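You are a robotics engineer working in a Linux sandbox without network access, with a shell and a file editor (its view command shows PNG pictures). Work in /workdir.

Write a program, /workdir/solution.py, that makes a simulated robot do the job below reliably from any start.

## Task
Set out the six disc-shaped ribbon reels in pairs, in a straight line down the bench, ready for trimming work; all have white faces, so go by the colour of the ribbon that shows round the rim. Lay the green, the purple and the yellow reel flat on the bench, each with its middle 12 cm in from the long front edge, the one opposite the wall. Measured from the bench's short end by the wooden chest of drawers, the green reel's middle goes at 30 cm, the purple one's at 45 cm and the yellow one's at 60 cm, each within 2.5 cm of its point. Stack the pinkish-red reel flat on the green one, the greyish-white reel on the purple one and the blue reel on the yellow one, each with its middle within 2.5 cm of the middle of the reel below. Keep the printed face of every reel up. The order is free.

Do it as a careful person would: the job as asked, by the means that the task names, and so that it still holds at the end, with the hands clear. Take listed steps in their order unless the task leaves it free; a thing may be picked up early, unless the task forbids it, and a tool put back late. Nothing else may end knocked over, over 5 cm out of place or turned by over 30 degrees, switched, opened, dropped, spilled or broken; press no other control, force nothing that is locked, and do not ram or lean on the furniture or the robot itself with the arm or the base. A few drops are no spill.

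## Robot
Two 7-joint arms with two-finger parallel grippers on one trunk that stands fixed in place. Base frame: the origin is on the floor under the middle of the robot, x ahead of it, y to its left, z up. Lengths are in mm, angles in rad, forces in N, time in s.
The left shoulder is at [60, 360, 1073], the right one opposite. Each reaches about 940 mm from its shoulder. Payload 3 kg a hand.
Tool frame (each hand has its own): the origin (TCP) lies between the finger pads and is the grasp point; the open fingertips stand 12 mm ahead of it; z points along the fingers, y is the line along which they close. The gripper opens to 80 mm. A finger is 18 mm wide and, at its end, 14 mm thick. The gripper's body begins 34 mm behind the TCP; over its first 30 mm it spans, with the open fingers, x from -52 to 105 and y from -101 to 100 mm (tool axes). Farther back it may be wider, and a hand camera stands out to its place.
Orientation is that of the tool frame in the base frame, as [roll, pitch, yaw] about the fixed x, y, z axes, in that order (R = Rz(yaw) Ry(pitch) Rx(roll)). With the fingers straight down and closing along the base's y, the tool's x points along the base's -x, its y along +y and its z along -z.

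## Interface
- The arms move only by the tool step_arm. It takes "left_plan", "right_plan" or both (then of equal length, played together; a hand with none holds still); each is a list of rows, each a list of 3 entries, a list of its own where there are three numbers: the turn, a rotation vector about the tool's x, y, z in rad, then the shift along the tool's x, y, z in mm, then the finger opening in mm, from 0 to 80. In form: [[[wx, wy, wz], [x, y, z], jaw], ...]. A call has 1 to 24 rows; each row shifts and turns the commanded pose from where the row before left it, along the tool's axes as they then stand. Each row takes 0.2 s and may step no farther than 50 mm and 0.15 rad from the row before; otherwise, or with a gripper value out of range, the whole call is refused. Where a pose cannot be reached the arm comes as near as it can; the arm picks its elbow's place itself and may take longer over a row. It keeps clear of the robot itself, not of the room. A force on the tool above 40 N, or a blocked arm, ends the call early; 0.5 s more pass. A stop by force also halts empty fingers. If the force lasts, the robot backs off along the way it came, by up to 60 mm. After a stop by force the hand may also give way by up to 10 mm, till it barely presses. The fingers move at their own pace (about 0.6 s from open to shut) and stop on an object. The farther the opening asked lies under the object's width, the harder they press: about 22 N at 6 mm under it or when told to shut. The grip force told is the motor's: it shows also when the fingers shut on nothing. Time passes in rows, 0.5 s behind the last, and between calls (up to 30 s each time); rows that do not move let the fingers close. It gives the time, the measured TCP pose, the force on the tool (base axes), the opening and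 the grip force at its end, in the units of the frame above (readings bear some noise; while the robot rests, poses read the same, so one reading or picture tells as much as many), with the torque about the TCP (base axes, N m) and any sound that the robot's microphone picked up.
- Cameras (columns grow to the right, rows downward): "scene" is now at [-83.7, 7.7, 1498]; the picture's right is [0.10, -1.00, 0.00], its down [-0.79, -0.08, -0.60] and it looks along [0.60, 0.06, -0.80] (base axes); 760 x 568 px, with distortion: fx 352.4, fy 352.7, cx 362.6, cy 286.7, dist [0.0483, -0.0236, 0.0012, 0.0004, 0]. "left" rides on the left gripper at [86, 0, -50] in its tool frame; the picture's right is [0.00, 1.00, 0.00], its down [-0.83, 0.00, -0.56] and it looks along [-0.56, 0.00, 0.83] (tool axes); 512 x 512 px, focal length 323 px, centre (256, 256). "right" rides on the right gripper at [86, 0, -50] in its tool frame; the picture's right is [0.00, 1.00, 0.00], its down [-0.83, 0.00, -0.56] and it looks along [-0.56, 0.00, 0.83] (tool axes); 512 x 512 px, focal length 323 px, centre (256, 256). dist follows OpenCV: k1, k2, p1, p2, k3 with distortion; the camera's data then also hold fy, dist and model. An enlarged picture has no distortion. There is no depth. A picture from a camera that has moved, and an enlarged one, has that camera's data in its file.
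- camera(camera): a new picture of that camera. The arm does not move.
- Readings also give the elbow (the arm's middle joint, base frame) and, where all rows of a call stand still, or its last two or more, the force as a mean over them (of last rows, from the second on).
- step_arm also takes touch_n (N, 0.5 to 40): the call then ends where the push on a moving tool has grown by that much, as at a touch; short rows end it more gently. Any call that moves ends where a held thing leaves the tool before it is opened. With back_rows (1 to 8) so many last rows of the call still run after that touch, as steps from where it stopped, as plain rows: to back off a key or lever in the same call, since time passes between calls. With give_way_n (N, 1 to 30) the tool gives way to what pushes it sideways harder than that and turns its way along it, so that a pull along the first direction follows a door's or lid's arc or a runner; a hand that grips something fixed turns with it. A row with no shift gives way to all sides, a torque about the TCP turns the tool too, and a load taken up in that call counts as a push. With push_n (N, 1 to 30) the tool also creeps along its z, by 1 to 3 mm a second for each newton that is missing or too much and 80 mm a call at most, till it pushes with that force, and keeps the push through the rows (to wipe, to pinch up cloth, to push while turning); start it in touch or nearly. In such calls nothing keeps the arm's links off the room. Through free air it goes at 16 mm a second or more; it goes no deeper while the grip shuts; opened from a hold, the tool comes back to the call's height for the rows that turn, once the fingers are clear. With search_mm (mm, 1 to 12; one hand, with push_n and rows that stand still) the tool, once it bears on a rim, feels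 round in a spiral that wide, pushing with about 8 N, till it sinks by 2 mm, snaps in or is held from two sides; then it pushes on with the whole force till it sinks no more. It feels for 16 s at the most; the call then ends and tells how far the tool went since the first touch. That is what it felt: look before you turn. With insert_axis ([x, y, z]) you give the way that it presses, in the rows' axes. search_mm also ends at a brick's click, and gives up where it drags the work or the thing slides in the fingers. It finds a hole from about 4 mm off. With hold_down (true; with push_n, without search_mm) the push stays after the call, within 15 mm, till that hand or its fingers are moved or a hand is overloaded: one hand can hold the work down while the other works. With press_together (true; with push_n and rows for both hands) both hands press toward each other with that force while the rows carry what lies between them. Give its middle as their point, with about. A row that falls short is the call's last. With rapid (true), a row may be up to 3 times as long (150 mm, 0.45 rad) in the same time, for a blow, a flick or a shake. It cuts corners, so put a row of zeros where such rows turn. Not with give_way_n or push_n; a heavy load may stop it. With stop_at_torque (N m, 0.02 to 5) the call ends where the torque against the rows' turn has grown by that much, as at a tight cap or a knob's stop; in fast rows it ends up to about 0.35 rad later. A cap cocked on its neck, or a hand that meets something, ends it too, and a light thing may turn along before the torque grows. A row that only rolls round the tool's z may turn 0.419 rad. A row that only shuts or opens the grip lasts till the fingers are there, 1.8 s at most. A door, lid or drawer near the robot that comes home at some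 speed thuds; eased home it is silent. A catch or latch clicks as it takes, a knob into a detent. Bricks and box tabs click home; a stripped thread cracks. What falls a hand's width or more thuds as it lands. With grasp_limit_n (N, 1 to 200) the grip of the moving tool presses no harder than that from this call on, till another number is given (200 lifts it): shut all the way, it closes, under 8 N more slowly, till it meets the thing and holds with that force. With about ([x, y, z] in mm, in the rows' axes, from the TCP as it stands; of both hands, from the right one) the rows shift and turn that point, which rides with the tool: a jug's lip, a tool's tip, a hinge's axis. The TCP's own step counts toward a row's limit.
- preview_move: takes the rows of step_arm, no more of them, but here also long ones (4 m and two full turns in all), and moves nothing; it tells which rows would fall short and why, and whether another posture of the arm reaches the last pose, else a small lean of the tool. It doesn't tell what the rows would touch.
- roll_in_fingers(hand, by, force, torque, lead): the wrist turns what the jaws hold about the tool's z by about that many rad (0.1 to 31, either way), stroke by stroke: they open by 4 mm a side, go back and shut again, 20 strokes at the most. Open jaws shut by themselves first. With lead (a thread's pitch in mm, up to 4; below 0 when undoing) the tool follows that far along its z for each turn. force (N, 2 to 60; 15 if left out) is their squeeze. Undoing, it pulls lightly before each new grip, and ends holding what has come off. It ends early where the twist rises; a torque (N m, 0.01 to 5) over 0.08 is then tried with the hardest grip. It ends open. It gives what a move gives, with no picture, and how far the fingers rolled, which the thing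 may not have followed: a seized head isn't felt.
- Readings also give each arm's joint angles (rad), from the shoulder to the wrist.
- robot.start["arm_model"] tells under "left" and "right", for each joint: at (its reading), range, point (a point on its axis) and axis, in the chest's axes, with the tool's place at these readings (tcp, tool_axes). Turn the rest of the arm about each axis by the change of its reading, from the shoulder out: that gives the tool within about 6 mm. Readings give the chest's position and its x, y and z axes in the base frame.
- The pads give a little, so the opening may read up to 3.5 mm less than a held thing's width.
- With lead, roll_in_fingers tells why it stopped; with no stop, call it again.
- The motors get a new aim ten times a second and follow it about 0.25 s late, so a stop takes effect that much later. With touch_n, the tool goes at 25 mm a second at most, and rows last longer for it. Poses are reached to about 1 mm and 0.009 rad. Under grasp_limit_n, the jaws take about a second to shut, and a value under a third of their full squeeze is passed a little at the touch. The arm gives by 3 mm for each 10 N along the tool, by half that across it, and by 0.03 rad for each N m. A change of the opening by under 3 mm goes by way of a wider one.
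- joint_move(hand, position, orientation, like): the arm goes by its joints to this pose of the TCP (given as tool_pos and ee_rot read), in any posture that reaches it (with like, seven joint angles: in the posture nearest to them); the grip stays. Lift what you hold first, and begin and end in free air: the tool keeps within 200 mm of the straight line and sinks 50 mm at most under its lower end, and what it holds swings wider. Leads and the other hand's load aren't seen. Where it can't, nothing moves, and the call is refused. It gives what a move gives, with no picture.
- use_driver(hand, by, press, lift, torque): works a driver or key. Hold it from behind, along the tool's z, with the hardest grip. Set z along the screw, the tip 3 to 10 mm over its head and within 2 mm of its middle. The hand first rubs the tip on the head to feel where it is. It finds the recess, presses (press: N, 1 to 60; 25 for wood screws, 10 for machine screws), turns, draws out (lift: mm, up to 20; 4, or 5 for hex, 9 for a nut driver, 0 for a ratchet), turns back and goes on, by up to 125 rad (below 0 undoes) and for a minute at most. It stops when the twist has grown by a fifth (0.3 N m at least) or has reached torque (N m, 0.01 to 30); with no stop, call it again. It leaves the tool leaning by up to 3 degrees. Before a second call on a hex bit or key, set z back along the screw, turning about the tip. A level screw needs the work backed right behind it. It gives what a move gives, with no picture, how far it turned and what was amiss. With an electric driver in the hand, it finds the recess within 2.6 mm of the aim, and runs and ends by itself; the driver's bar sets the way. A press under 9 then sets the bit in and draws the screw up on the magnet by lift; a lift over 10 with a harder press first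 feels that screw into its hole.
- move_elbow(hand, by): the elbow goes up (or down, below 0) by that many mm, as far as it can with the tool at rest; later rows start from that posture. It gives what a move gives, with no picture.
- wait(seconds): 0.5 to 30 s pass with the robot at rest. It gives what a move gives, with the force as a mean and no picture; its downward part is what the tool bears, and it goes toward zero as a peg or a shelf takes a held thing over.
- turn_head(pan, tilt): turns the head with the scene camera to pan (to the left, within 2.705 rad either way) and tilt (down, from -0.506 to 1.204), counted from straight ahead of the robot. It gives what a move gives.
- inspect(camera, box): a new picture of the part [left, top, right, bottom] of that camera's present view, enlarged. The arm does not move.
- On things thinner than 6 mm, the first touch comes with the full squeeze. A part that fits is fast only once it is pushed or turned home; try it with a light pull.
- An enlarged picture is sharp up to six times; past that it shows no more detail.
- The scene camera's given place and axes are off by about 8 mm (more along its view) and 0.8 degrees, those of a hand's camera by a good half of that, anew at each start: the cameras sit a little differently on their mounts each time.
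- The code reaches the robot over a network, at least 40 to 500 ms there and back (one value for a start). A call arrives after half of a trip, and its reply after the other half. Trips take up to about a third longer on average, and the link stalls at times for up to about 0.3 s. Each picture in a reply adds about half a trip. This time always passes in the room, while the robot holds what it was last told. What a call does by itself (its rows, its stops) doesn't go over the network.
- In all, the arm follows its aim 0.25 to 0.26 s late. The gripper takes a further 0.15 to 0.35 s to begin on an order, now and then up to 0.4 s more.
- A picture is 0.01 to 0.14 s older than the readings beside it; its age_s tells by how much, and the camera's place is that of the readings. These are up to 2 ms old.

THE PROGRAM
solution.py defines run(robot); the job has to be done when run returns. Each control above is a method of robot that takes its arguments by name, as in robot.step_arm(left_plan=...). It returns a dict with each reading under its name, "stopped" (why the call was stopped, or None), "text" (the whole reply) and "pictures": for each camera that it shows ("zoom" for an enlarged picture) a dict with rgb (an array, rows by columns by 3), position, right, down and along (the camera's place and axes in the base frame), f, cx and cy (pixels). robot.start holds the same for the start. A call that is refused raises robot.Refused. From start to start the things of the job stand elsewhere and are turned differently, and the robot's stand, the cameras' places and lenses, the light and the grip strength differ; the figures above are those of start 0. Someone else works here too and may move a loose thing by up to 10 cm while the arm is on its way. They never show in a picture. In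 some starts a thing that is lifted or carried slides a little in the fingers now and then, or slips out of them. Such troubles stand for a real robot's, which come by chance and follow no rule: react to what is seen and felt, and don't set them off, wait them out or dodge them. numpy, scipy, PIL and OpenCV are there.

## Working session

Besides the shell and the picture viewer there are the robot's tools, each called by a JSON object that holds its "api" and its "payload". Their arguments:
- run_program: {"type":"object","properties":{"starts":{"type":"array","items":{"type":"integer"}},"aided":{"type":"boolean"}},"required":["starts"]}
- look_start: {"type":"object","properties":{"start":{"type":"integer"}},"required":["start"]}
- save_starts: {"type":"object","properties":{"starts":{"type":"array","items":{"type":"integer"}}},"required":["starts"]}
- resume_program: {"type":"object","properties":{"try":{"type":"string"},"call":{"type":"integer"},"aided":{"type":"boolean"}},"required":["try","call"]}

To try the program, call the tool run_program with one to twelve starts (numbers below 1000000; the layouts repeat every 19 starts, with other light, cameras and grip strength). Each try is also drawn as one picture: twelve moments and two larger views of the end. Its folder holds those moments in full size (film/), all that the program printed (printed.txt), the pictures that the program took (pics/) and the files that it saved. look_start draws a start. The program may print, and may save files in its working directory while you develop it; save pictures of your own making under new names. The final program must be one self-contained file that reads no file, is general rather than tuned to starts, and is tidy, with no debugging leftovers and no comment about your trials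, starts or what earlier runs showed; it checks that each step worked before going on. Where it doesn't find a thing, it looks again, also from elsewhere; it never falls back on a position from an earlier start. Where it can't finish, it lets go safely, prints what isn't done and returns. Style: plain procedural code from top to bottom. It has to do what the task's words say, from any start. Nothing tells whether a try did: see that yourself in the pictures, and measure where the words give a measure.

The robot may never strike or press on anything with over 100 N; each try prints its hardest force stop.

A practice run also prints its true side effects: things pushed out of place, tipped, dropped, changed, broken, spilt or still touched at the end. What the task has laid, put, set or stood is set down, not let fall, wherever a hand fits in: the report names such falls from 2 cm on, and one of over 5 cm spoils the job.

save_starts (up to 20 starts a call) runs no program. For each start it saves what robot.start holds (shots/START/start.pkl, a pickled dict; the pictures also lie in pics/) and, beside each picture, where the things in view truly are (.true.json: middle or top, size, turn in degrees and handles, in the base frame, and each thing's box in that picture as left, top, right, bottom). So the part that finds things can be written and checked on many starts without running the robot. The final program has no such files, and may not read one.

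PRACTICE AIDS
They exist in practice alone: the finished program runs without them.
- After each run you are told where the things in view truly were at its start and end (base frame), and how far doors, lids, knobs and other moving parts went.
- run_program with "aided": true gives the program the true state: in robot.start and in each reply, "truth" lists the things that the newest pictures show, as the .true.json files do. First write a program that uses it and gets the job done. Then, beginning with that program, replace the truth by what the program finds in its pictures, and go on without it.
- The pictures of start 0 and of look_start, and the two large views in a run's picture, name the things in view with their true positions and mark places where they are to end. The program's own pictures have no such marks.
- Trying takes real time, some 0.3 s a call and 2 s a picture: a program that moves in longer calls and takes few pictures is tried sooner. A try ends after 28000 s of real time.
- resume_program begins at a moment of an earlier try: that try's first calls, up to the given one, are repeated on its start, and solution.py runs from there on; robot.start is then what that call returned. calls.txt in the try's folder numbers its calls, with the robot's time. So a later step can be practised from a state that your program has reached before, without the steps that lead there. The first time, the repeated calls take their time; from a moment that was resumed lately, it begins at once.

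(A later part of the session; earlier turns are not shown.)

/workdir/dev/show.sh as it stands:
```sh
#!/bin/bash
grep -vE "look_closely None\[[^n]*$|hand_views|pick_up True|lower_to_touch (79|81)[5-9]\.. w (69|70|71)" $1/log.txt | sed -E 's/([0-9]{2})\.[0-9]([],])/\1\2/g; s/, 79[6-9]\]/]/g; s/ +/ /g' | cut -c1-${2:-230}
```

{"api": "run_program", "payload": {"starts": [102,103,104,105,106,107,108,109,110,111,112,113]}}

```text
start 102: the program ran to its end; ended at 485 s after 245 calls; force stops 0; side effects: none; picture: runs/019_start102/film.png
truly, at the start (base frame, mm): ribbon reel middle [729.0, -173.0, 789.0], turned 116.0 degrees; bench front strip top [770.0, 350.0, 780.0], turned -90.0 degrees; ribbon reel middle [720.0, 180.0, 789.0], turned -90.0 degrees; ribbon reel middle [870.0, 140.0, 789.0], turned 11.0 degrees; ribbon reel middle [860.0, -30.0, 789.0], turned -90.0 degrees; ribbon reel middle [737.0, 286.0, 789.0], turned -45.0 degrees; ribbon reel middle [882.0, 268.0, 789.0], turned 67.0 degrees
truly, at the end (base frame, mm): ribbon reel middle [759.0, -247.0, 789.0], turned 109.0 degrees; bench front strip top [770.0, 350.0, 780.0], turned -90.0 degrees; ribbon reel middle [760.0, -98.0, 789.0], turned -138.0 degrees; ribbon reel middle [759.0, 54.0, 789.0], turned 16.0 degrees; ribbon reel middle [759.0, -247.0, 808.0], turned -143.0 degrees; ribbon reel middle [761.0, -97.0, 808.0], turned -74.0 degrees; ribbon reel middle [759.0, 55.0, 808.0], turned 50.0 degrees
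truly, parts that move: front machine stitch dial turns from 0 (shut) to 180 (open) degrees: 0 at the start, 0 to 0 on the way, 0 at the end; front machine stitch length dial turns from 0 (shut) to 120 (open) degrees: 40 at the start, 40 to 40 on the way, 40 at the end; front machine reverse lever slides from 0 (shut) to 13 (open) mm: -0 at the start, -0 to -0 on the way, -0 at the end; sewing pedal turns from 0 (shut) to 10 (open) degrees: -0 at the start, -0 to -0 on the way, -0 at the end; front machine power switch turns from 0 (shut) to 24 (open) degrees: -0 at the start, -0 to -0 on the way, -0 at the end; front machine handwheel turns from 0 (shut) to 360 (open) degrees: -0 at the start, -0 to -0 on the way, -0 at the end; tweezers leg turns from 0 (shut) to 3 (open) degrees: -0 at the start, -0 to -0 on the way, -0 at the end; front machine bobbin cover slides from 0 (shut) to 32 (open) mm: 0 at the start, 0 to 0 on the way, 0 at the end
Done: all three pairs are in place.

start 103: the program ran to its end; ended at 374 s after 208 calls; force stops 0; side effects: none; picture: runs/019_start103/film.png
truly, at the start (base frame, mm): ribbon reel middle [666.0, -347.0, 789.0], turned -12.0 degrees; bench front strip top [720.0, 400.0, 780.0], turned -90.0 degrees; ribbon reel middle [658.0, 245.0, 789.0], turned 21.0 degrees; ribbon reel middle [810.0, 200.0, 789.0], turned -90.0 degrees; ribbon reel middle [810.0, 20.0, 789.0], turned -90.0 degrees; ribbon reel middle [684.0, 368.0, 789.0], turned 63.0 degrees; ribbon reel middle [830.0, 354.0, 789.0], turned -139.0 degrees; iron heat dial middle [905.0, -300.0, 865.0], turned to 0.0 degrees (shut 0.0, open 270.0); iron middle [905.0, -285.0, 862.0], turned -90.0 degrees; silicone iron rest middle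 [905.0, -276.0, 783.0], turned -90.0 degrees; sewing pedal middle [921.0, 20.0, 810.0], turned to -0.0 degrees (shut 0.0, open 10.0); foot control middle [930.0, 20.0, 791.0], turned -90.0 degrees
truly, at the end (base frame, mm): ribbon reel middle [711.0, -196.0, 789.0], turned 1.0 degrees; bench front strip top [720.0, 400.0, 780.0], turned -90.0 degrees; ribbon reel middle [710.0, -49.0, 789.0], turned 0.0 degrees; ribbon reel middle [707.0, 102.0, 789.0], turned -100.0 degrees; ribbon reel middle [709.0, -196.0, 808.0], turned -126.0 degrees; ribbon reel middle [709.0, -51.0, 808.0], turned 30.0 degrees; ribbon reel middle [707.0, 101.0, 808.0], turned -161.0 degrees
truly, parts that move: iron heat dial turns from 0 (shut) to 270 (open) degrees: 0 at the start, 0 to 0 on the way, 0 at the end; sewing pedal turns from 0 (shut) to 10 (open) degrees: -0 at the start, -0 to -0 on the way, -0 at the end; front machine stitch dial turns from 0 (shut) to 180 (open) degrees: 0 at the start, 0 to 0 on the way, 0 at the end; front machine stitch length dial turns from 0 (shut) to 120 (open) degrees: 40 at the start, 40 to 40 on the way, 40 at the end; front machine reverse lever slides from 0 (shut) to 13 (open) mm: -0 at the start, -0 to -0 on the way, -0 at the end; front machine power switch turns from 0 (shut) to 24 (open) degrees: -0 at the start, -0 to -0 on the way, -0 at the end; front machine handwheel turns from 0 (shut) to 360 (open) degrees: -0 at the start, -0 to -0 on the way, -0 at the end; tweezers leg turns from 0 (shut) to 3 (open) degrees: -0 at the start, -0 to -0 on the way, -0 at the end
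Done: all three pairs are in place.

start 104: the program ran to its end; ended at 350 s after 192 calls; force stops 0; side effects: none; picture: runs/019_start104/film.png
truly, at the start (base frame, mm): ribbon reel middle [661.0, -85.0, 789.0], turned -10.0 degrees; bench front strip top [720.0, 400.0, 780.0], turned -90.0 degrees; ribbon reel middle [651.0, 237.0, 789.0], turned 174.0 degrees; ribbon reel middle [810.0, 200.0, 789.0], turned -90.0 degrees; ribbon reel middle [800.0, 62.0, 789.0], turned 96.0 degrees; ribbon reel middle [680.0, 350.0, 789.0], turned -90.0 degrees; ribbon reel middle [785.0, 346.0, 789.0], turned 90.0 degrees
truly, at the end (base frame, mm): ribbon reel middle [707.0, -201.0, 789.0], turned -20.0 degrees; bench front strip top [720.0, 400.0, 780.0], turned -90.0 degrees; ribbon reel middle [710.0, -51.0, 789.0], turned 154.0 degrees; ribbon reel middle [709.0, 100.0, 789.0], turned -100.0 degrees; ribbon reel middle [710.0, -204.0, 808.0], turned 61.0 degrees; ribbon reel middle [710.0, -52.0, 808.0], turned -122.0 degrees; ribbon reel middle [708.0, 99.0, 808.0], turned 69.0 degrees
truly, parts that move: front machine stitch dial turns from 0 (shut) to 180 (open) degrees: 0 at the start, 0 to 0 on the way, 0 at the end; front machine stitch length dial turns from 0 (shut) to 120 (open) degrees: 40 at the start, 40 to 40 on the way, 40 at the end; front machine reverse lever slides from 0 (shut) to 13 (open) mm: -0 at the start, -0 to -0 on the way, -0 at the end; sewing pedal turns from 0 (shut) to 10 (open) degrees: -0 at the start, -0 to -0 on the way, -0 at the end; front machine power switch turns from 0 (shut) to 24 (open) degrees: -0 at the start, -0 to -0 on the way, -0 at the end; tweezers leg turns from 0 (shut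) to 3 (open) degrees: -0 at the start, -0 to -0 on the way, -0 at the end; front machine handwheel turns from 0 (shut) to 360 (open) degrees: -0 at the start, -0 to -0 on the way, -0 at the end; front machine bobbin cover slides from 0 (shut) to 32 (open) mm: 0 at the start, 0 to 0 on the way, 0 at the end
Done: all three pairs are in place.

start 105: the program ran to its end; ended at 676 s after 313 calls; force stops 0; side effects: none; picture: runs/019_start105/film.png
truly, at the start (base frame, mm): ribbon reel middle [737.0, -295.0, 789.0], turned -161.0 degrees; bench front strip top [770.0, 350.0, 780.0], turned -90.0 degrees; ribbon reel middle [720.0, 180.0, 789.0], turned -90.0 degrees; ribbon reel middle [837.0, 164.0, 789.0], turned 110.0 degrees; ribbon reel middle [860.0, -30.0, 789.0], turned -90.0 degrees; ribbon reel middle [717.0, 280.0, 789.0], turned -95.0 degrees; ribbon reel middle [881.0, 268.0, 789.0], turned -165.0 degrees; iron heat dial middle [955.0, -350.0, 865.0], turned to 0.0 degrees (shut 0.0, open 270.0); iron middle [955.0, -335.0, 862.0], turned -90.0 degrees; silicone iron rest middle [955.0, -326.0, 783.0], turned -90.0 degrees
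truly, at the end (base frame, mm): ribbon reel middle [756.0, -250.0, 789.0], turned -157.0 degrees; bench front strip top [770.0, 350.0, 780.0], turned -90.0 degrees; ribbon reel middle [758.0, -101.0, 789.0], turned -138.0 degrees; ribbon reel middle [757.0, 50.0, 789.0], turned 100.0 degrees; ribbon reel middle [756.0, -252.0, 808.0], turned -143.0 degrees; ribbon reel middle [758.0, -101.0, 808.0], turned -121.0 degrees; ribbon reel middle [757.0, 49.0, 808.0], turned 108.0 degrees
truly, parts that move: iron heat dial turns from 0 (shut) to 270 (open) degrees: 0 at the start, 0 to 0 on the way, 0 at the end; front machine stitch dial turns from 0 (shut) to 180 (open) degrees: 0 at the start, 0 to 0 on the way, 0 at the end; front machine stitch length dial turns from 0 (shut) to 120 (open) degrees: 40 at the start, 40 to 40 on the way, 40 at the end; front machine reverse lever slides from 0 (shut) to 13 (open) mm: -0 at the start, -0 to -0 on the way, -0 at the end; sewing pedal turns from 0 (shut) to 10 (open) degrees: -0 at the start, -0 to -0 on the way, -0 at the end; front machine power switch turns from 0 (shut) to 24 (open) degrees: -0 at the start, -0 to -0 on the way, -0 at the end; tweezers leg turns from 0 (shut) to 3 (open) degrees: -0 at the start, -0 to -0 on the way, -0 at the end; front machine handwheel turns from 0 (shut) to 360 (open) degrees: -0 at the start, -0 to -0 on the way, -0 at the end
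Done: all three pairs are in place.

start 106: the program ran to its end; ended at 419 s after 230 calls; force stops 0; side effects: none; picture: runs/019_start106/film.png
truly, at the start (base frame, mm): ribbon reel middle [753.0, -429.0, 789.0], turned -70.0 degrees; bench front strip top [770.0, 400.0, 780.0], turned -90.0 degrees; ribbon reel middle [720.0, 230.0, 789.0], turned -90.0 degrees; ribbon reel middle [859.0, 186.0, 789.0], turned 19.0 degrees; ribbon reel middle [860.0, 20.0, 789.0], turned -90.0 degrees; ribbon reel middle [753.0, 337.0, 789.0], turned -22.0 degrees; ribbon reel middle [894.0, 341.0, 789.0], turned -48.0 degrees; iron heat dial middle [955.0, -300.0, 865.0], turned to 0.0 degrees (shut 0.0, open 270.0); iron middle [955.0, -285.0, 862.0], turned -90.0 degrees
truly, at the end (base frame, mm): ribbon reel middle [759.0, -198.0, 789.0], turned -44.0 degrees; bench front strip top [770.0, 400.0, 780.0], turned -90.0 degrees; ribbon reel middle [759.0, -48.0, 789.0], turned -109.0 degrees; ribbon reel middle [760.0, 101.0, 789.0], turned 11.0 degrees; ribbon reel middle [759.0, -198.0, 808.0], turned -147.0 degrees; ribbon reel middle [759.0, -48.0, 808.0], turned -50.0 degrees; ribbon reel middle [759.0, 101.0, 808.0], turned -67.0 degrees
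truly, parts that move: iron heat dial turns from 0 (shut) to 270 (open) degrees: 0 at the start, 0 to 0 on the way, 0 at the end; front machine stitch dial turns from 0 (shut) to 180 (open) degrees: 0 at the start, 0 to 0 on the way, 0 at the end; front machine stitch length dial turns from 0 (shut) to 120 (open) degrees: 40 at the start, 40 to 40 on the way, 40 at the end; front machine reverse lever slides from 0 (shut) to 13 (open) mm: -0 at the start, -0 to -0 on the way, -0 at the end; sewing pedal turns from 0 (shut) to 10 (open) degrees: -0 at the start, -0 to -0 on the way, -0 at the end; front machine power switch turns from 0 (shut) to 24 (open) degrees: -0 at the start, -0 to -0 on the way, -0 at the end; front machine handwheel turns from 0 (shut) to 360 (open) degrees: -0 at the start, -0 to -0 on the way, -0 at the end; tweezers leg turns from 0 (shut) to 3 (open) degrees: -0 at the start, -0 to -0 on the way, -0 at the end
Done: all three pairs are in place.

start 107: the program ran to its end; ended at 504 s after 244 calls; force stops 0; side effects: none; picture: runs/019_start107/film.png
truly, at the start (base frame, mm): ribbon reel middle [632.0, -279.0, 789.0], turned -142.0 degrees; bench front strip top [670.0, 350.0, 780.0], turned -90.0 degrees; ribbon reel middle [620.0, 180.0, 789.0], turned -90.0 degrees; ribbon reel middle [741.0, 161.0, 789.0], turned -87.0 degrees; ribbon reel middle [743.0, -109.0, 789.0], turned 90.0 degrees; ribbon reel middle [655.0, 295.0, 789.0], turned -53.0 degrees; ribbon reel middle [774.0, 269.0, 789.0], turned 81.0 degrees; front machine stitch dial middle [946.0, 192.0, 1010.0], turned to 0.0 degrees (shut 0.0, open 180.0); front machine stitch length dial middle [946.0, 192.0, 944.0], turned to 40.0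 degrees (shut 0.0, open 120.0); front machine reverse lever middle [945.0, 192.0, 890.0], slid to -0.0 (shut 0.0, open 13.0); iron heat dial middle [855.0, -350.0, 865.0], turned to 0.0 degrees (shut 0.0, open 270.0); sewing pedal middle [871.0, -30.0, 810.0], turned to -0.0 degrees (shut 0.0, open 10.0); front machine bobbin winder middle [1006.0, 222.0, 1076.0], slid to 0.0 (shut 0.0, open 10.0); iron middle [855.0, -335.0, 862.0], turned -90.0 degrees; silicone iron rest middle [855.0, -326.0, 783.0], turned -90.0 degrees; sewing machine middle [1007.0, 298.0, 949.0], turned -90.0 degrees
truly, at the end (base frame, mm): ribbon reel middle [661.0, -252.0, 789.0], turned -139.0 degrees; bench front strip top [670.0, 350.0, 780.0], turned -90.0 degrees; ribbon reel middle [662.0, -100.0, 789.0], turned -110.0 degrees; ribbon reel middle [662.0, 49.0, 789.0], turned -104.0 degrees; ribbon reel middle [661.0, -251.0, 808.0], turned 111.0 degrees; ribbon reel middle [662.0, -99.0, 808.0], turned -85.0 degrees; ribbon reel middle [661.0, 50.0, 808.0], turned 52.0 degrees
truly, parts that move: front machine stitch dial turns from 0 (shut) to 180 (open) degrees: 0 at the start, 0 to 0 on the way, 0 at the end; front machine stitch length dial turns from 0 (shut) to 120 (open) degrees: 40 at the start, 40 to 40 on the way, 40 at the end; front machine reverse lever slides from 0 (shut) to 13 (open) mm: -0 at the start, -0 to -0 on the way, -0 at the end; iron heat dial turns from 0 (shut) to 270 (open) degrees: 0 at the start, 0 to 0 on the way, 0 at the end; sewing pedal turns from 0 (shut) to 10 (open) degrees: -0 at the start, -0 to -0 on the way, -0 at the end; front machine bobbin winder slides from 0 (shut) to 10 (open) mm: 0 at the start, 0 to 0 on the way, 0 at the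 end; front machine power switch turns from 0 (shut) to 24 (open) degrees: -0 at the start, -0 to -0 on the way, -0 at the end; front machine handwheel turns from 0 (shut) to 360 (open) degrees: -0 at the start, -0 to -0 on the way, -0 at the end
Done: all three pairs are in place.

start 108: the program ran to its end; ended at 333 s after 187 calls; force stops 0; side effects: none; picture: runs/019_start108/film.png
truly, at the start (base frame, mm): ribbon reel middle [717.0, -281.0, 789.0], turned -145.0 degrees; bench front strip top [770.0, 350.0, 780.0], turned -90.0 degrees; ribbon reel middle [736.0, 167.0, 789.0], turned 89.0 degrees; ribbon reel middle [860.0, 150.0, 789.0], turned -90.0 degrees; ribbon reel middle [860.0, -1.0, 789.0], turned 70.0 degrees; ribbon reel middle [730.0, 300.0, 789.0], turned -90.0 degrees; ribbon reel middle [837.0, 268.0, 789.0], turned -108.0 degrees; iron heat dial middle [955.0, -350.0, 865.0], turned to 0.0 degrees (shut 0.0, open 270.0); sewing pedal middle [971.0, -30.0, 810.0], turned to -0.0 degrees (shut 0.0, open 10.0); iron middle [955.0, -335.0, 862.0], turned -90.0 degrees; silicone iron rest middle [955.0, -326.0, 783.0], turned -90.0 degrees
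truly, at the end (base frame, mm): ribbon reel middle [760.0, -247.0, 789.0], turned -142.0 degrees; bench front strip top [770.0, 350.0, 780.0], turned -90.0 degrees; ribbon reel middle [759.0, -97.0, 789.0], turned 71.0 degrees; ribbon reel middle [759.0, 54.0, 789.0], turned -109.0 degrees; ribbon reel middle [760.0, -246.0, 808.0], turned 25.0 degrees; ribbon reel middle [759.0, -95.0, 808.0], turned -118.0 degrees; ribbon reel middle [759.0, 55.0, 808.0], turned -125.0 degrees
truly, parts that move: iron heat dial turns from 0 (shut) to 270 (open) degrees: 0 at the start, 0 to 0 on the way, 0 at the end; sewing pedal turns from 0 (shut) to 10 (open) degrees: -0 at the start, -0 to -0 on the way, -0 at the end; front machine stitch dial turns from 0 (shut) to 180 (open) degrees: 0 at the start, 0 to 0 on the way, 0 at the end; front machine stitch length dial turns from 0 (shut) to 120 (open) degrees: 40 at the start, 40 to 40 on the way, 40 at the end; front machine reverse lever slides from 0 (shut) to 13 (open) mm: -0 at the start, -0 to -0 on the way, -0 at the end; front machine power switch turns from 0 (shut) to 24 (open) degrees: -0 at the start, -0 to -0 on the way, -0 at the end; tweezers leg turns from 0 (shut) to 3 (open) degrees: -0 at the start, -0 to -0 on the way, -0 at the end; front machine handwheel turns from 0 (shut) to 360 (open) degrees: -0 at the start, -0 to -0 on the way, -0 at the end
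Done: all three pairs are in place.

start 109: the program ran to its end; ended at 478 s after 266 calls; force stops 0; side effects: none; picture: runs/019_start109/film.png
truly, at the start (base frame, mm): ribbon reel middle [690.0, -232.0, 789.0], turned 121.0 degrees; bench front strip top [720.0, 400.0, 780.0], turned -90.0 degrees; ribbon reel middle [701.0, 225.0, 789.0], turned 134.0 degrees; ribbon reel middle [810.0, 200.0, 789.0], turned -90.0 degrees; ribbon reel middle [810.0, 20.0, 789.0], turned -90.0 degrees; ribbon reel middle [666.0, 338.0, 789.0], turned 20.0 degrees; ribbon reel middle [775.0, 342.0, 789.0], turned -168.0 degrees; iron heat dial middle [905.0, -300.0, 865.0], turned to 0.0 degrees (shut 0.0, open 270.0); iron middle [905.0, -285.0, 862.0], turned -90.0 degrees; silicone iron rest middle [905.0, -276.0, 783.0], turned -90.0 degrees
truly, at the end (base frame, mm): ribbon reel middle [711.0, -198.0, 789.0], turned 123.0 degrees; bench front strip top [720.0, 400.0, 780.0], turned -90.0 degrees; ribbon reel middle [709.0, -49.0, 789.0], turned 114.0 degrees; ribbon reel middle [711.0, 100.0, 789.0], turned -101.0 degrees; ribbon reel middle [710.0, -199.0, 808.0], turned -98.0 degrees; ribbon reel middle [709.0, -47.0, 808.0], turned -9.0 degrees; ribbon reel middle [711.0, 100.0, 808.0], turned 170.0 degrees
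truly, parts that move: iron heat dial turns from 0 (shut) to 270 (open) degrees: 0 at the start, 0 to 0 on the way, 0 at the end; front machine stitch dial turns from 0 (shut) to 180 (open) degrees: 0 at the start, 0 to 0 on the way, 0 at the end; front machine stitch length dial turns from 0 (shut) to 120 (open) degrees: 40 at the start, 40 to 40 on the way, 40 at the end; front machine reverse lever slides from 0 (shut) to 13 (open) mm: -0 at the start, -0 to -0 on the way, -0 at the end; sewing pedal turns from 0 (shut) to 10 (open) degrees: -0 at the start, -0 to -0 on the way, -0 at the end; front machine power switch turns from 0 (shut) to 24 (open) degrees: -0 at the start, -0 to -0 on the way, -0 at the end; tweezers leg turns from 0 (shut) to 3 (open) degrees: -0 at the start, -0 to -0 on the way, -0 at the end; front machine bobbin winder slides from 0 (shut) to 10 (open) mm: 0 at the start, 0 to 0 on the way, 0 at the end
Done: all three pairs are in place.

start 110: the program ran to its end; ended at 419 s after 204 calls; force stops 0; side effects: none; picture: runs/019_start110/film.png
truly, at the start (base frame, mm): ribbon reel middle [638.0, -161.0, 789.0], turned 33.0 degrees; bench front strip top [670.0, 400.0, 780.0], turned -90.0 degrees; ribbon reel middle [620.0, 230.0, 789.0], turned -90.0 degrees; ribbon reel middle [725.0, 205.0, 789.0], turned -163.0 degrees; ribbon reel middle [755.0, -38.0, 789.0], turned 23.0 degrees; ribbon reel middle [649.0, 350.0, 789.0], turned 128.0 degrees; ribbon reel middle [760.0, 330.0, 789.0], turned -90.0 degrees; front machine stitch dial middle [946.0, 242.0, 1010.0], turned to 0.0 degrees (shut 0.0, open 180.0); front machine stitch length dial middle [946.0, 242.0, 944.0], turned to 40.0 degrees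 (shut 0.0, open 120.0); iron heat dial middle [855.0, -300.0, 865.0], turned to 0.0 degrees (shut 0.0, open 270.0); front machine reverse lever middle [945.0, 242.0, 890.0], slid to -0.0 (shut 0.0, open 13.0); iron middle [855.0, -285.0, 862.0], turned -90.0 degrees; front machine bobbin winder middle [1006.0, 272.0, 1076.0], slid to 0.0 (shut 0.0, open 10.0); sewing pedal middle [871.0, 20.0, 810.0], turned to -0.0 degrees (shut 0.0, open 10.0); silicone iron rest middle [855.0, -276.0, 783.0], turned -90.0 degrees; foot control middle [880.0, 20.0, 791.0], turned -90.0 degrees
truly, at the end (base frame, mm): ribbon reel middle [659.0, -200.0, 789.0], turned 25.0 degrees; bench front strip top [670.0, 400.0, 780.0], turned -90.0 degrees; ribbon reel middle [660.0, -49.0, 789.0], turned -113.0 degrees; ribbon reel middle [658.0, 101.0, 789.0], turned -173.0 degrees; ribbon reel middle [659.0, -198.0, 808.0], turned 13.0 degrees; ribbon reel middle [660.0, -49.0, 808.0], turned 94.0 degrees; ribbon reel middle [660.0, 104.0, 808.0], turned -111.0 degrees
truly, parts that move: front machine stitch dial turns from 0 (shut) to 180 (open) degrees: 0 at the start, 0 to 0 on the way, 0 at the end; front machine stitch length dial turns from 0 (shut) to 120 (open) degrees: 40 at the start, 40 to 40 on the way, 40 at the end; iron heat dial turns from 0 (shut) to 270 (open) degrees: 0 at the start, 0 to 0 on the way, 0 at the end; front machine reverse lever slides from 0 (shut) to 13 (open) mm: -0 at the start, -0 to -0 on the way, -0 at the end; front machine bobbin winder slides from 0 (shut) to 10 (open) mm: 0 at the start, 0 to 0 on the way, 0 at the end; sewing pedal turns from 0 (shut) to 10 (open) degrees: -0 at the start, -0 to -0 on the way, -0 at the end; front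 machine power switch turns from 0 (shut) to 24 (open) degrees: -0 at the start, -0 to -0 on the way, -0 at the end; front machine handwheel turns from 0 (shut) to 360 (open) degrees: -0 at the start, -0 to -0 on the way, -0 at the end
Done: all three pairs are in place.

start 111: the program ran to its end; ended at 443 s after 205 calls; force stops 0; side effects: none; picture: runs/019_start111/film.png
truly, at the start (base frame, mm): ribbon reel middle [789.0, -235.0, 789.0], turned 17.0 degrees; bench front strip top [770.0, 450.0, 780.0], turned -90.0 degrees; ribbon reel middle [750.0, 266.0, 789.0], turned 129.0 degrees; ribbon reel middle [860.0, 250.0, 789.0], turned -90.0 degrees; ribbon reel middle [861.0, 1.0, 789.0], turned -6.0 degrees; ribbon reel middle [745.0, 420.0, 789.0], turned 90.0 degrees; ribbon reel middle [860.0, 380.0, 789.0], turned -90.0 degrees; iron heat dial middle [955.0, -250.0, 865.0], turned to 0.0 degrees (shut 0.0, open 270.0); iron middle [955.0, -235.0, 862.0], turned -90.0 degrees; silicone iron rest middle [955.0, -226.0, 783.0], turned -90.0 degrees
truly, at the end (base frame, mm): ribbon reel middle [759.0, -150.0, 789.0], turned 24.0 degrees; bench front strip top [770.0, 450.0, 780.0], turned -90.0 degrees; ribbon reel middle [759.0, 1.0, 789.0], turned 112.0 degrees; ribbon reel middle [758.0, 151.0, 789.0], turned -99.0 degrees; ribbon reel middle [760.0, -152.0, 808.0], turned -54.0 degrees; ribbon reel middle [759.0, 1.0, 808.0], turned 58.0 degrees; ribbon reel middle [758.0, 150.0, 808.0], turned -108.0 degrees
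truly, parts that move: iron heat dial turns from 0 (shut) to 270 (open) degrees: 0 at the start, 0 to 0 on the way, 0 at the end; front machine stitch dial turns from 0 (shut) to 180 (open) degrees: 0 at the start, 0 to 0 on the way, 0 at the end; front machine stitch length dial turns from 0 (shut) to 120 (open) degrees: 40 at the start, 40 to 40 on the way, 40 at the end; front machine reverse lever slides from 0 (shut) to 13 (open) mm: -0 at the start, -0 to -0 on the way, -0 at the end; sewing pedal turns from 0 (shut) to 10 (open) degrees: -0 at the start, -0 to -0 on the way, -0 at the end; tweezers leg turns from 0 (shut) to 3 (open) degrees: -0 at the start, -0 to -0 on the way, -0 at the end; front machine power switch turns from 0 (shut) to 24 (open) degrees: -0 at the start, -0 to -0 on the way, -0 at the end; front machine handwheel turns from 0 (shut) to 360 (open) degrees: -0 at the start, -0 to -0 on the way, -0 at the end
Done: all three pairs are in place.

start 112: the program ran to its end; ended at 377 s after 189 calls; force stops 0; side effects: none; picture: runs/019_start112/film.png
truly, at the start (base frame, mm): ribbon reel middle [643.0, -207.0, 789.0], turned -150.0 degrees; bench front strip top [670.0, 450.0, 780.0], turned -90.0 degrees; ribbon reel middle [620.0, 280.0, 789.0], turned -90.0 degrees; ribbon reel middle [778.0, 232.0, 789.0], turned 106.0 degrees; ribbon reel middle [758.0, 129.0, 789.0], turned 172.0 degrees; ribbon reel middle [645.0, 391.0, 789.0], turned 44.0 degrees; ribbon reel middle [760.0, 380.0, 789.0], turned -90.0 degrees; iron heat dial middle [855.0, -250.0, 865.0], turned to 0.0 degrees (shut 0.0, open 270.0); iron middle [855.0, -235.0, 862.0], turned -90.0 degrees; silicone iron rest middle [855.0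, -226.0, 783.0], turned -90.0 degrees; sewing pedal middle [871.0, 70.0, 810.0], turned to -0.0 degrees (shut 0.0, open 10.0); foot control middle [880.0, 70.0, 791.0], turned -90.0 degrees
truly, at the end (base frame, mm): ribbon reel middle [659.0, -151.0, 789.0], turned -146.0 degrees; bench front strip top [670.0, 450.0, 780.0], turned -90.0 degrees; ribbon reel middle [661.0, 0.0, 789.0], turned -111.0 degrees; ribbon reel middle [660.0, 150.0, 789.0], turned 96.0 degrees; ribbon reel middle [660.0, -151.0, 808.0], turned 171.0 degrees; ribbon reel middle [662.0, 2.0, 808.0], turned 6.0 degrees; ribbon reel middle [662.0, 150.0, 808.0], turned -111.0 degrees
truly, parts that move: iron heat dial turns from 0 (shut) to 270 (open) degrees: 0 at the start, 0 to 0 on the way, 0 at the end; sewing pedal turns from 0 (shut) to 10 (open) degrees: -0 at the start, -0 to -0 on the way, -0 at the end; front machine stitch dial turns from 0 (shut) to 180 (open) degrees: 0 at the start, 0 to 0 on the way, 0 at the end; front machine stitch length dial turns from 0 (shut) to 120 (open) degrees: 40 at the start, 40 to 40 on the way, 40 at the end; front machine reverse lever slides from 0 (shut) to 13 (open) mm: -0 at the start, -0 to -0 on the way, -0 at the end; front machine power switch turns from 0 (shut) to 24 (open) degrees: -0 at the start, -0 to -0 on the way, -0 at the end; front machine handwheel turns from 0 (shut) to 360 (open) degrees: -0 at the start, -0 to -0 on the way, -0 at the end; tweezers leg turns from 0 (shut) to 3 (open) degrees: -0 at the start, -0 to -0 on the way, -0 at the end
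Done: all three pairs are in place.

start 113: the program ran to its end; ended at 458 s after 241 calls; force stops 0; side effects: none; picture: runs/019_start113/film.png
truly, at the start (base frame, mm): ribbon reel middle [686.0, -413.0, 789.0], turned -168.0 degrees; bench front strip top [720.0, 400.0, 780.0], turned -90.0 degrees; ribbon reel middle [662.0, 213.0, 789.0], turned -161.0 degrees; ribbon reel middle [835.0, 182.0, 789.0], turned -95.0 degrees; ribbon reel middle [810.0, 20.0, 789.0], turned -90.0 degrees; ribbon reel middle [686.0, 336.0, 789.0], turned 85.0 degrees; ribbon reel middle [826.0, 326.0, 789.0], turned 161.0 degrees; iron heat dial middle [905.0, -300.0, 865.0], turned to 0.0 degrees (shut 0.0, open 270.0); iron middle [905.0, -285.0, 862.0], turned -90.0 degrees; silicone iron rest middle [905.0, -276.0, 783.0], turned -90.0 degrees; front machine stitch dial middle [996.0, 242.0, 1010.0], turned to 0.0 degrees (shut 0.0, open 180.0); front machine stitch length dial middle [996.0, 242.0, 944.0], turned to 40.0 degrees (shut 0.0, open 120.0); sewing pedal middle [921.0, 20.0, 810.0], turned to -0.0 degrees (shut 0.0, open 10.0); front machine reverse lever middle [995.0, 242.0, 890.0], slid to -0.0 (shut 0.0, open 13.0)
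truly, at the end (base frame, mm): ribbon reel middle [709.0, -198.0, 789.0], turned -154.0 degrees; bench front strip top [720.0, 400.0, 780.0], turned -90.0 degrees; ribbon reel middle [709.0, -50.0, 789.0], turned -180.0 degrees; ribbon reel middle [705.0, 100.0, 789.0], turned -103.0 degrees; ribbon reel middle [711.0, -199.0, 808.0], turned -103.0 degrees; ribbon reel middle [708.0, -51.0, 808.0], turned 55.0 degrees; ribbon reel middle [704.0, 100.0, 808.0], turned 146.0 degrees
truly, parts that move: iron heat dial turns from 0 (shut) to 270 (open) degrees: 0 at the start, 0 to 0 on the way, 0 at the end; front machine stitch dial turns from 0 (shut) to 180 (open) degrees: 0 at the start, 0 to 0 on the way, 0 at the end; front machine stitch length dial turns from 0 (shut) to 120 (open) degrees: 40 at the start, 40 to 40 on the way, 40 at the end; sewing pedal turns from 0 (shut) to 10 (open) degrees: -0 at the start, -0 to -0 on the way, -0 at the end; front machine reverse lever slides from 0 (shut) to 13 (open) mm: -0 at the start, -0 to -0 on the way, -0 at the end; front machine power switch turns from 0 (shut) to 24 (open) degrees: -0 at the start, -0 to -0 on the way, -0 at the end; front machine handwheel turns from 0 (shut) to 360 (open) degrees: -0 at the start, -0 to -0 on the way, -0 at the end; tweezers leg turns from 0 (shut) to 3 (open) degrees: -0 at the start, -0 to -0 on the way, -0 at the end
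Done: all three pairs are in place.
```

```bash
cd /workdir; for s in 102 103 104 105 106 107 108 109 110 111 112 113; do echo "== $s"; dev/show.sh runs/019_start$s 200 | grep -E "PREVIEW.*fall|STOP|FAIL|NONE|False|POSTURE|none| n\[" | head -12; done
```

```text
== 102
 266 move STOP stopped in row 4 (left hand): the held thing left the tool; the commanded pose is now the measured one 
 294 look_closely NONE 
 294 pick_up False w 79.8 z 821.7 q [-0.096, 0.682, 0.199, 1.864, -0.311, 0.36, 0.211] 
 381 move STOP stopped in row 4 (left hand): the held thing left the tool; the commanded pose is now the measured one 
== 103
 146 look_closely NONE 
 146 pick_up False w 79.9 z 855.0 q [0.284, 1.101, 0.386, 1.079, -1.11, 0.764, -1.766] 
== 104
== 105
 354 move STOP stopped in row 3 (left hand): the held thing left the tool; the commanded pose is now the measured one 
 397 move STOP stopped in row 8 (left hand): the held thing left the tool; the commanded pose is now the measured one 
 434 survey grey[759, -102, 815] red[756, -252, 815] yellow[757, 49] blue[787, 111, 806] n[0.1, 0.26] purple[758, -101] green[755, -251] [54s]
 434 next_plan left blue[787, 111, 806] n[0.1, 0.26] -> [708, 200] cost 4 lean 0 yaw 41 -14 
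 474 look_closely None[787, 111, 807] n[0.11, 0.26] 
 481 look_closely None[787, 111, 807] n[0.11, 0.26] 
 533 move STOP stopped in row 8 (left hand): the held thing left the tool; the commanded pose is now the measured one 
 570 survey grey[759, -102, 815] red[757, -252, 815] blue[741, 108, 808] n[-0.13, 0.31] yellow[757, 49] s0.85 purple[758, -101] green[755, -251] [66s]
 570 next_plan left blue[741, 108, 808] n[-0.13, 0.31] -> [828, 170] cost 10 lean 5 yaw -60 -14 
 610 look_closely None[741, 108, 808] n[-0.12, 0.32] 
 613 look_closely None[741, 108, 808] n[-0.12, 0.32] 
 622 move STOP stopped in row 7 (left hand): the held thing left the tool; the commanded pose is now the measured one 
== 106
 120 move STOP stopped in row 10 (right hand): the held thing left the tool; the commanded pose is now the measured one 
 199 move STOP stopped in row 9 (right hand): the held thing left the tool; the commanded pose is now the measured one 
== 107
 368 move STOP stopped in row 9 (left hand): the held thing left the tool; the commanded pose is now the measured one 
 409 move STOP stopped in row 5 (left hand): the held thing left the tool; the commanded pose is now the measured one 
== 108
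== 109
 145 look_closely NONE 
 145 pick_up False w 80.1 z 857.8 q [0.284, 1.103, 0.389, 1.072, -1.126, 0.768, -1.761] 
 278 move STOP stopped in row 9 (left hand): the held thing left the tool; the commanded pose is now the measured one 
 354 move STOP stopped in row 4 (left hand): the held thing left the tool; the commanded pose is now the measured one 
 430 move STOP stopped in row 11 (left hand): the held thing left the tool; the commanded pose is now the measured one 
== 110
 138 move STOP stopped in row 4 (right hand): the held thing left the tool; the commanded pose is now the measured one 
== 111
== 112
== 113
 121 move STOP stopped in row 7 (right hand): the held thing left the tool; the commanded pose is now the measured one 
 193 look_closely NONE 
 193 pick_up False w 79.8 z 853.6 q [0.281, 1.101, 0.386, 1.082, -1.117, 0.759, -1.77] 
 226 look_closely NONE 
 226 pick_up False w 79.8 z 855.1 q [0.276, 1.101, 0.4, 1.086, -1.129, 0.766, -1.759] 
```

```bash
cd /workdir && dev/show.sh runs/019_start105 260
```

```text
 45 calibrate_hand left [[717, 279], [720, 178], [838, 162], [882, 267]] [7s]
 82 calibrate_hand right [[737, -296]] [6s]
 82 calibrate_scene True [0.363, 0.284, 5.854, -0.003, 0.002, -0.01, -0.174] [4s]
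 82 calibrate True bench 779.1 [20s]
 82 survey purple[720, 179] grey[717, 279] green[736, -296] yellow[837, 163] red[860, -31] blue[882, 267] [5s]
 82 measure_bench True [638, -550, 779] [5s]
 82 PREVIEW right cost 0 lean 0 every row is in reach
 82 next_plan right green[736, -296] -> [758, -250] cost 0 lean 0 yaw 5 9 
 135 survey purple[720, 179] grey[717, 279] green[755, -251] yellow[837, 163] red[860, -31] blue[882, 267] [5s]
 135 next_plan right red[860, -31] -> [755, -251, 815] cost 95 lean 40 yaw 192 139 
 184 survey purple[720, 179] grey[717, 279] red[756, -253, 815] yellow[837, 163] blue[882, 267] green[755, -251] [5s]
 184 next_plan left purple[720, 179] -> [758, -100] cost 46 lean 25 yaw -145 -193 
 236 survey purple[758, -101] grey[717, 279] red[756, -253, 815] yellow[837, 163] blue[882, 267] green[755, -251] [4s]
 236 next_plan left grey[717, 279] -> [758, -101, 815] cost 74 lean 15 yaw -7 -33 
 272 lower_to_touch 814.9 w 70.9 
 282 survey grey[758, -102, 815] red[756, -253, 815] yellow[837, 163] blue[882, 267] purple[758, -101] green[755, -251] 
 282 next_plan left yellow[837, 163] -> [758, 50] cost 10 lean 10 yaw -14 -24 
 326 survey grey[758, -102, 815] yellow[757, 49] red[756, -253, 815] blue[882, 267] purple[758, -101] green[755, -251] [4s]
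 326 next_plan left blue[882, 267] -> [757, 49, 815] cost 60 lean 15 yaw -6 -24 
 354 move STOP stopped in row 3 (left hand): the held thing left the tool; the commanded pose is now the measured one 
 364 survey grey[758, -102, 815] yellow[757, 49] red[756, -253, 815] blue[881, 267] purple[758, -101] green[755, -251] 
 364 next_plan left blue[881, 267] -> [757, 49, 815] cost 58 lean 15 yaw -6 -24 
 397 move STOP stopped in row 8 (left hand): the held thing left the tool; the commanded pose is now the measured one 
 434 survey grey[759, -102, 815] red[756, -252, 815] yellow[757, 49] blue[787, 111, 806] n[0.1, 0.26] purple[758, -101] green[755, -251] [54s]
 434 next_plan left blue[787, 111, 806] n[0.1, 0.26] -> [708, 200] cost 4 lean 0 yaw 41 -14 
 474 look_closely None[787, 111, 807] n[0.11, 0.26] 
 481 look_closely None[787, 111, 807] n[0.11, 0.26] 
 504 survey blue[709, 199] grey[758, -102, 815] yellow[757, 49] red[756, -253, 815] purple[758, -101] green[755, -251] [5s]
 504 next_plan left blue[709, 199] -> [757, 49, 815] cost 26 lean 0 yaw -14 -24 
 533 move STOP stopped in row 8 (left hand): the held thing left the tool; the commanded pose is now the measured one 
 570 survey grey[759, -102, 815] red[757, -252, 815] blue[741, 108, 808] n[-0.13, 0.31] yellow[757, 49] s0.85 purple[758, -101] green[755, -251] [66s]
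 570 next_plan left blue[741, 108, 808] n[-0.13, 0.31] -> [828, 170] cost 10 lean 5 yaw -60 -14 
 610 look_closely None[741, 108, 808] n[-0.12, 0.32] 
 613 look_closely None[741, 108, 808] n[-0.12, 0.32] 
 622 move STOP stopped in row 7 (left hand): the held thing left the tool; the commanded pose is now the measured one 
 633 survey grey[758, -102, 815] yellow[757, 48] red[756, -253, 815] blue[797, 147] purple[758, -101] green[755, -251] [4s]
 633 next_plan left blue[797, 147] -> [757, 48, 815] cost 28 lean 0 yaw 4 -24 
 674 survey grey[758, -102, 815] red[756, -253, 815] blue[758, 47, 815] yellow[757, 48] purple[758, -101] green[755, -251] 
```

```bash
cd /workdir && for s in 103 109 113 102; do echo "== $s"; cat runs/019_start$s/log.txt | grep -B4 -A4 NONE | cut -c1-220; done
```

```text
== 103
   109 pick_up True w 70.1 z 797.3 q [-0.232, 0.614, 0.25, 1.99, -0.26, 0.571, 0.175] 
   119 lower_to_touch 798.1 w 70.1 
   127 survey purple[657.3, 244.8, 798.6] green[709.6, -195.7, 798.6] grey[683.6, 368.0, 798.6] red[809.1, 20.0, 798.6] yellow[809.3, 199.9, 798.6] blue[829.4, 354.1, 798.6] [6s]
   127 next_plan right red[809.1, 20.0, 798.6] -> [709.6, -195.7, 817.0] cost 87 lean 35 yaw 167 144 
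   146 look_closely NONE 
   146 pick_up False w 79.9 z 855.0 q [0.284, 1.101, 0.386, 1.079, -1.11, 0.764, -1.766] 
   162 survey purple[657.3, 244.8, 798.6] green[709.6, -195.7, 798.6] grey[683.6, 368.0, 798.6] red[823.2, 92.7, 798.6] yellow[809.3, 200.0, 798.6] blue[829.5, 354.1, 798.6] [5s]
   162 next_plan left red[823.2, 92.7, 798.6] -> [709.6, -195.7, 817.0] cost 117 lean 35 yaw -179 -211 
   180 look_closely None[823.1, 92.2, 798.6] 
== 109
   111 pick_up True w 70.9 z 797.1 q [-0.077, 0.71, 0.29, 1.82, -0.307, 0.661, 0.195] 
   118 lower_to_touch 798.6 w 70.9 
   127 survey purple[701.5, 225.0, 798.5] green[711.4, -198.8, 798.5] grey[666.7, 338.3, 798.5] red[810.9, 19.9, 798.5] yellow[810.8, 200.1, 798.5] blue[775.7, 342.4, 798.5] [5s]
   127 next_plan right red[810.9, 19.9, 798.5] -> [711.4, -198.8, 816.9] cost 87 lean 35 yaw 167 144 
   145 look_closely NONE 
   145 pick_up False w 80.1 z 857.8 q [0.284, 1.103, 0.389, 1.072, -1.126, 0.768, -1.761] 
   160 survey purple[701.5, 225.1, 798.5] green[711.4, -198.8, 798.5] grey[666.7, 338.3, 798.5] red[789.1, 79.1, 798.5] yellow[810.8, 200.2, 798.5] blue[775.7, 342.4, 798.5] [6s]
   160 next_plan right red[789.1, 79.1, 798.5] -> [711.4, -198.8, 816.9] cost 92 lean 30 yaw 191 184 
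   179 look_closely None[789.2, 78.5, 798.5] 
== 113
   155 pick_up True w 70.0 z 798.2 q [-0.19, 0.672, 0.234, 1.874, -0.243, 0.621, 0.159] 
   166 lower_to_touch 799.3 w 70.0 
   175 survey purple[662.3, 212.3, 798.1] green[707.9, -199.1, 798.1] grey[686.8, 335.6, 798.1] yellow[835.6, 181.2, 798.1] blue[826.8, 325.4, 798.1] red[810.4, 18.9, 798.1] [5s]
   175 next_plan right red[810.4, 18.9, 798.1] -> [707.9, -199.1, 816.5] cost 87 lean 35 yaw 167 144 
   193 look_closely NONE 
   193 pick_up False w 79.8 z 853.6 q [0.281, 1.101, 0.386, 1.082, -1.117, 0.759, -1.77] 
   208 survey purple[662.3, 212.3, 798.1] green[708.0, -199.1, 798.1] grey[686.8, 335.5, 798.1] yellow[835.5, 181.1, 798.1] blue[826.8, 325.3, 798.1] red[810.4, 18.9, 798.1] [4s]
   208 next_plan right red[810.4, 18.9, 798.1] -> [708.0, -199.1, 816.5] cost 92 lean 35 yaw 167 164 
   226 look_closely NONE 
   226 pick_up False w 79.8 z 855.1 q [0.276, 1.101, 0.4, 1.086, -1.129, 0.766, -1.759] 
   240 survey purple[662.3, 212.4, 798.1] green[708.0, -199.1, 798.1] grey[686.8, 335.5, 798.1] yellow[835.6, 181.2, 798.1] blue[826.8, 325.3, 798.1] red[810.4, 19.0, 798.1] [5s]
   240 next_plan right red[810.4, 19.0, 798.1] -> [708.0, -199.1, 816.5] cost 99 lean 15 yaw 7 -6 
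   257 look_closely None[809.5, 18.6, 798.1] 
== 102
   266 move STOP stopped in row 4 (left hand): the held thing left the tool; the commanded pose is now the measured one 
   275 survey purple[761.2, -97.4, 798.3] red[760.1, -246.5, 816.7] grey[739.1, 286.5, 798.3] yellow[870.6, 140.6, 798.3] blue[882.5, 268.8, 798.3] green[759.3, -247.0, 798.3] [4s]
   275 next_plan left grey[739.1, 286.5, 798.3] -> [761.2, -97.4, 816.7] cost 75 lean 15 yaw -6 -33 
   290 look_closely None[739.1, 286.4, 798.3] 
   294 look_closely NONE 
   294 pick_up False w 79.8 z 821.7 q [-0.096, 0.682, 0.199, 1.864, -0.311, 0.36, 0.211] 
   305 survey purple[761.3, -97.4, 798.3] red[760.1, -246.5, 816.7] grey[805.6, 336.0, 798.3] yellow[870.7, 140.6, 798.3] blue[882.6, 268.8, 798.3] green[759.3, -247.0, 798.3] 
   305 next_plan left grey[805.6, 336.0, 798.3] -> [761.3, -97.4, 816.7] cost 76 lean 15 yaw -2 -33 
   321 look_closely None[805.3, 335.8, 798.3] 
```

```bash
cd /workdir && grep -nE "^(8[0-9]|9[0-9]|10[0-9]|11[0-9]|12[0-5]) " runs/019_start113/calls.txt | awk '{printf "%s %s %s; ", $1,$2,$4}'; echo; ls runs/019_start113/pics | grep png | tr '\n' ' '; cat dev/data.py | head -60
```

```text
80:80 148.6 step_arm; 81:81 149.6 step_arm; 82:82 150.7 step_arm; 83:83 150.9 camera; 84:84 153.0 step_arm; 85:85 154.8 step_arm; 86:86 156.5 step_arm; 87:87 157.9 step_arm; 88:88 160.0 step_arm; 89:89 161.1 step_arm; 90:90 162.1 step_arm; 91:91 163.2 step_arm; 92:92 165.9 step_arm; 93:93 167.2 step_arm; 94:94 168.8 step_arm; 95:95 170.7 step_arm; 96:96 174.0 step_arm; 97:97 174.9 joint_move; 98:98 175.1 inspect; 99:99 175.3 inspect; 100:100 175.6 inspect; 101:101 180.8 preview_move; 102:102 186.3 step_arm; 103:103 187.2 step_arm; 104:104 193.2 step_arm; 105:105 193.4 camera; 106:106 197.3 step_arm; 107:107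 198.9 step_arm; 108:108 200.8 step_arm; 109:109 206.3 step_arm; 110:110 207.2 step_arm; 111:111 208.1 joint_move; 112:112 208.3 inspect; 113:113 208.6 inspect; 114:114 208.9 inspect; 115:115 213.3 preview_move; 116:116 218.8 step_arm; 117:117 219.7 step_arm; 118:118 225.7 step_arm; 119:119 225.9 camera; 120:120 229.7 step_arm; 121:121 231.3 step_arm; 122:122 233.2 step_arm; 123:123 238.7 step_arm; 124:124 239.6 step_arm; 125:125 240.5 joint_move; 
000_left.png 000_right.png 000_scene.png 007_scene.png 008_zoom.png 009_zoom.png 010_zoom.png 013_left.png 015_left.png 018_left.png 020_left.png 023_left.png 025_left.png 028_left.png 030_left.png 036_right.png 038_right.png 041_right.png 043_right.png 046_right.png 048_right.png 051_right.png 053_right.png 057_zoom.png 059_zoom.png 060_zoom.png 061_zoom.png 062_zoom.png 063_zoom.png 064_zoom.png 066_zoom.png 067_zoom.png 072_right.png 076_right.png 089_zoom.png 090_zoom.png 091_zoom.png 096_right.png 102_right.png 120_zoom.png 121_zoom.png 122_zoom.png 128_right.png 137_zoom.png 138_zoom.png 139_zoom.png 145_right.png 153_zoom.png 154_zoom.png 155_zoom.png 160_right.png 164_right.png 178_zoom.png 179_zoom.png 180_zoom.png 185_left.png 187_left.png 203_zoom.png 204_zoom.png 205_zoom.png 209_left.png 214_left.png 228_zoom.png 229_zoom.png 230_zoom.png 235_left.png 238_left.png 252_zoom.png 253_zoom.png 254_zoom.png 258_left.png 262_left.png 278_zoom.png 279_zoom.png 280_zoom.png import json, glob, os, numpy as np
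from PIL import Image
def loadpic(path):
    p = json.load(open(path[:-4] + '.json'))
    for k in ('position', 'right', 'down', 'along', 'dist'):
        if k in p: p[k] = np.array(p[k], float)
    p['rgb'] = np.array(Image.open(path).convert('RGB')); p['path'] = path
    return p
def entries(run):
    log = [e for e in json.load(open(run + '/log.json')) if 'truth' in e]
    pics = [p for p in sorted(glob.glob(run + '/pics/*.png')) if not os.path.basename(p).startswith('000')]
    assert len(log) == len(pics), (run, len(log), len(pics))
    for e, p in zip(log, pics): e['path'] = p
    return log
RUNS = sorted(glob.glob('/workdir/runs/00[459]_start*'))
```

```bash
cd /workdir && python3 - <<'E'
from PIL import Image
ims=[Image.open(f'runs/019_start113/pics/{n}_right.png') for n in ('128','145','160')]
W=Image.new('RGB',(512*3,512))
for i,m in enumerate(ims): W.paste(m,(512*i,0))
W.save('dev/look113.png')
E
```

```text
(no output)
```

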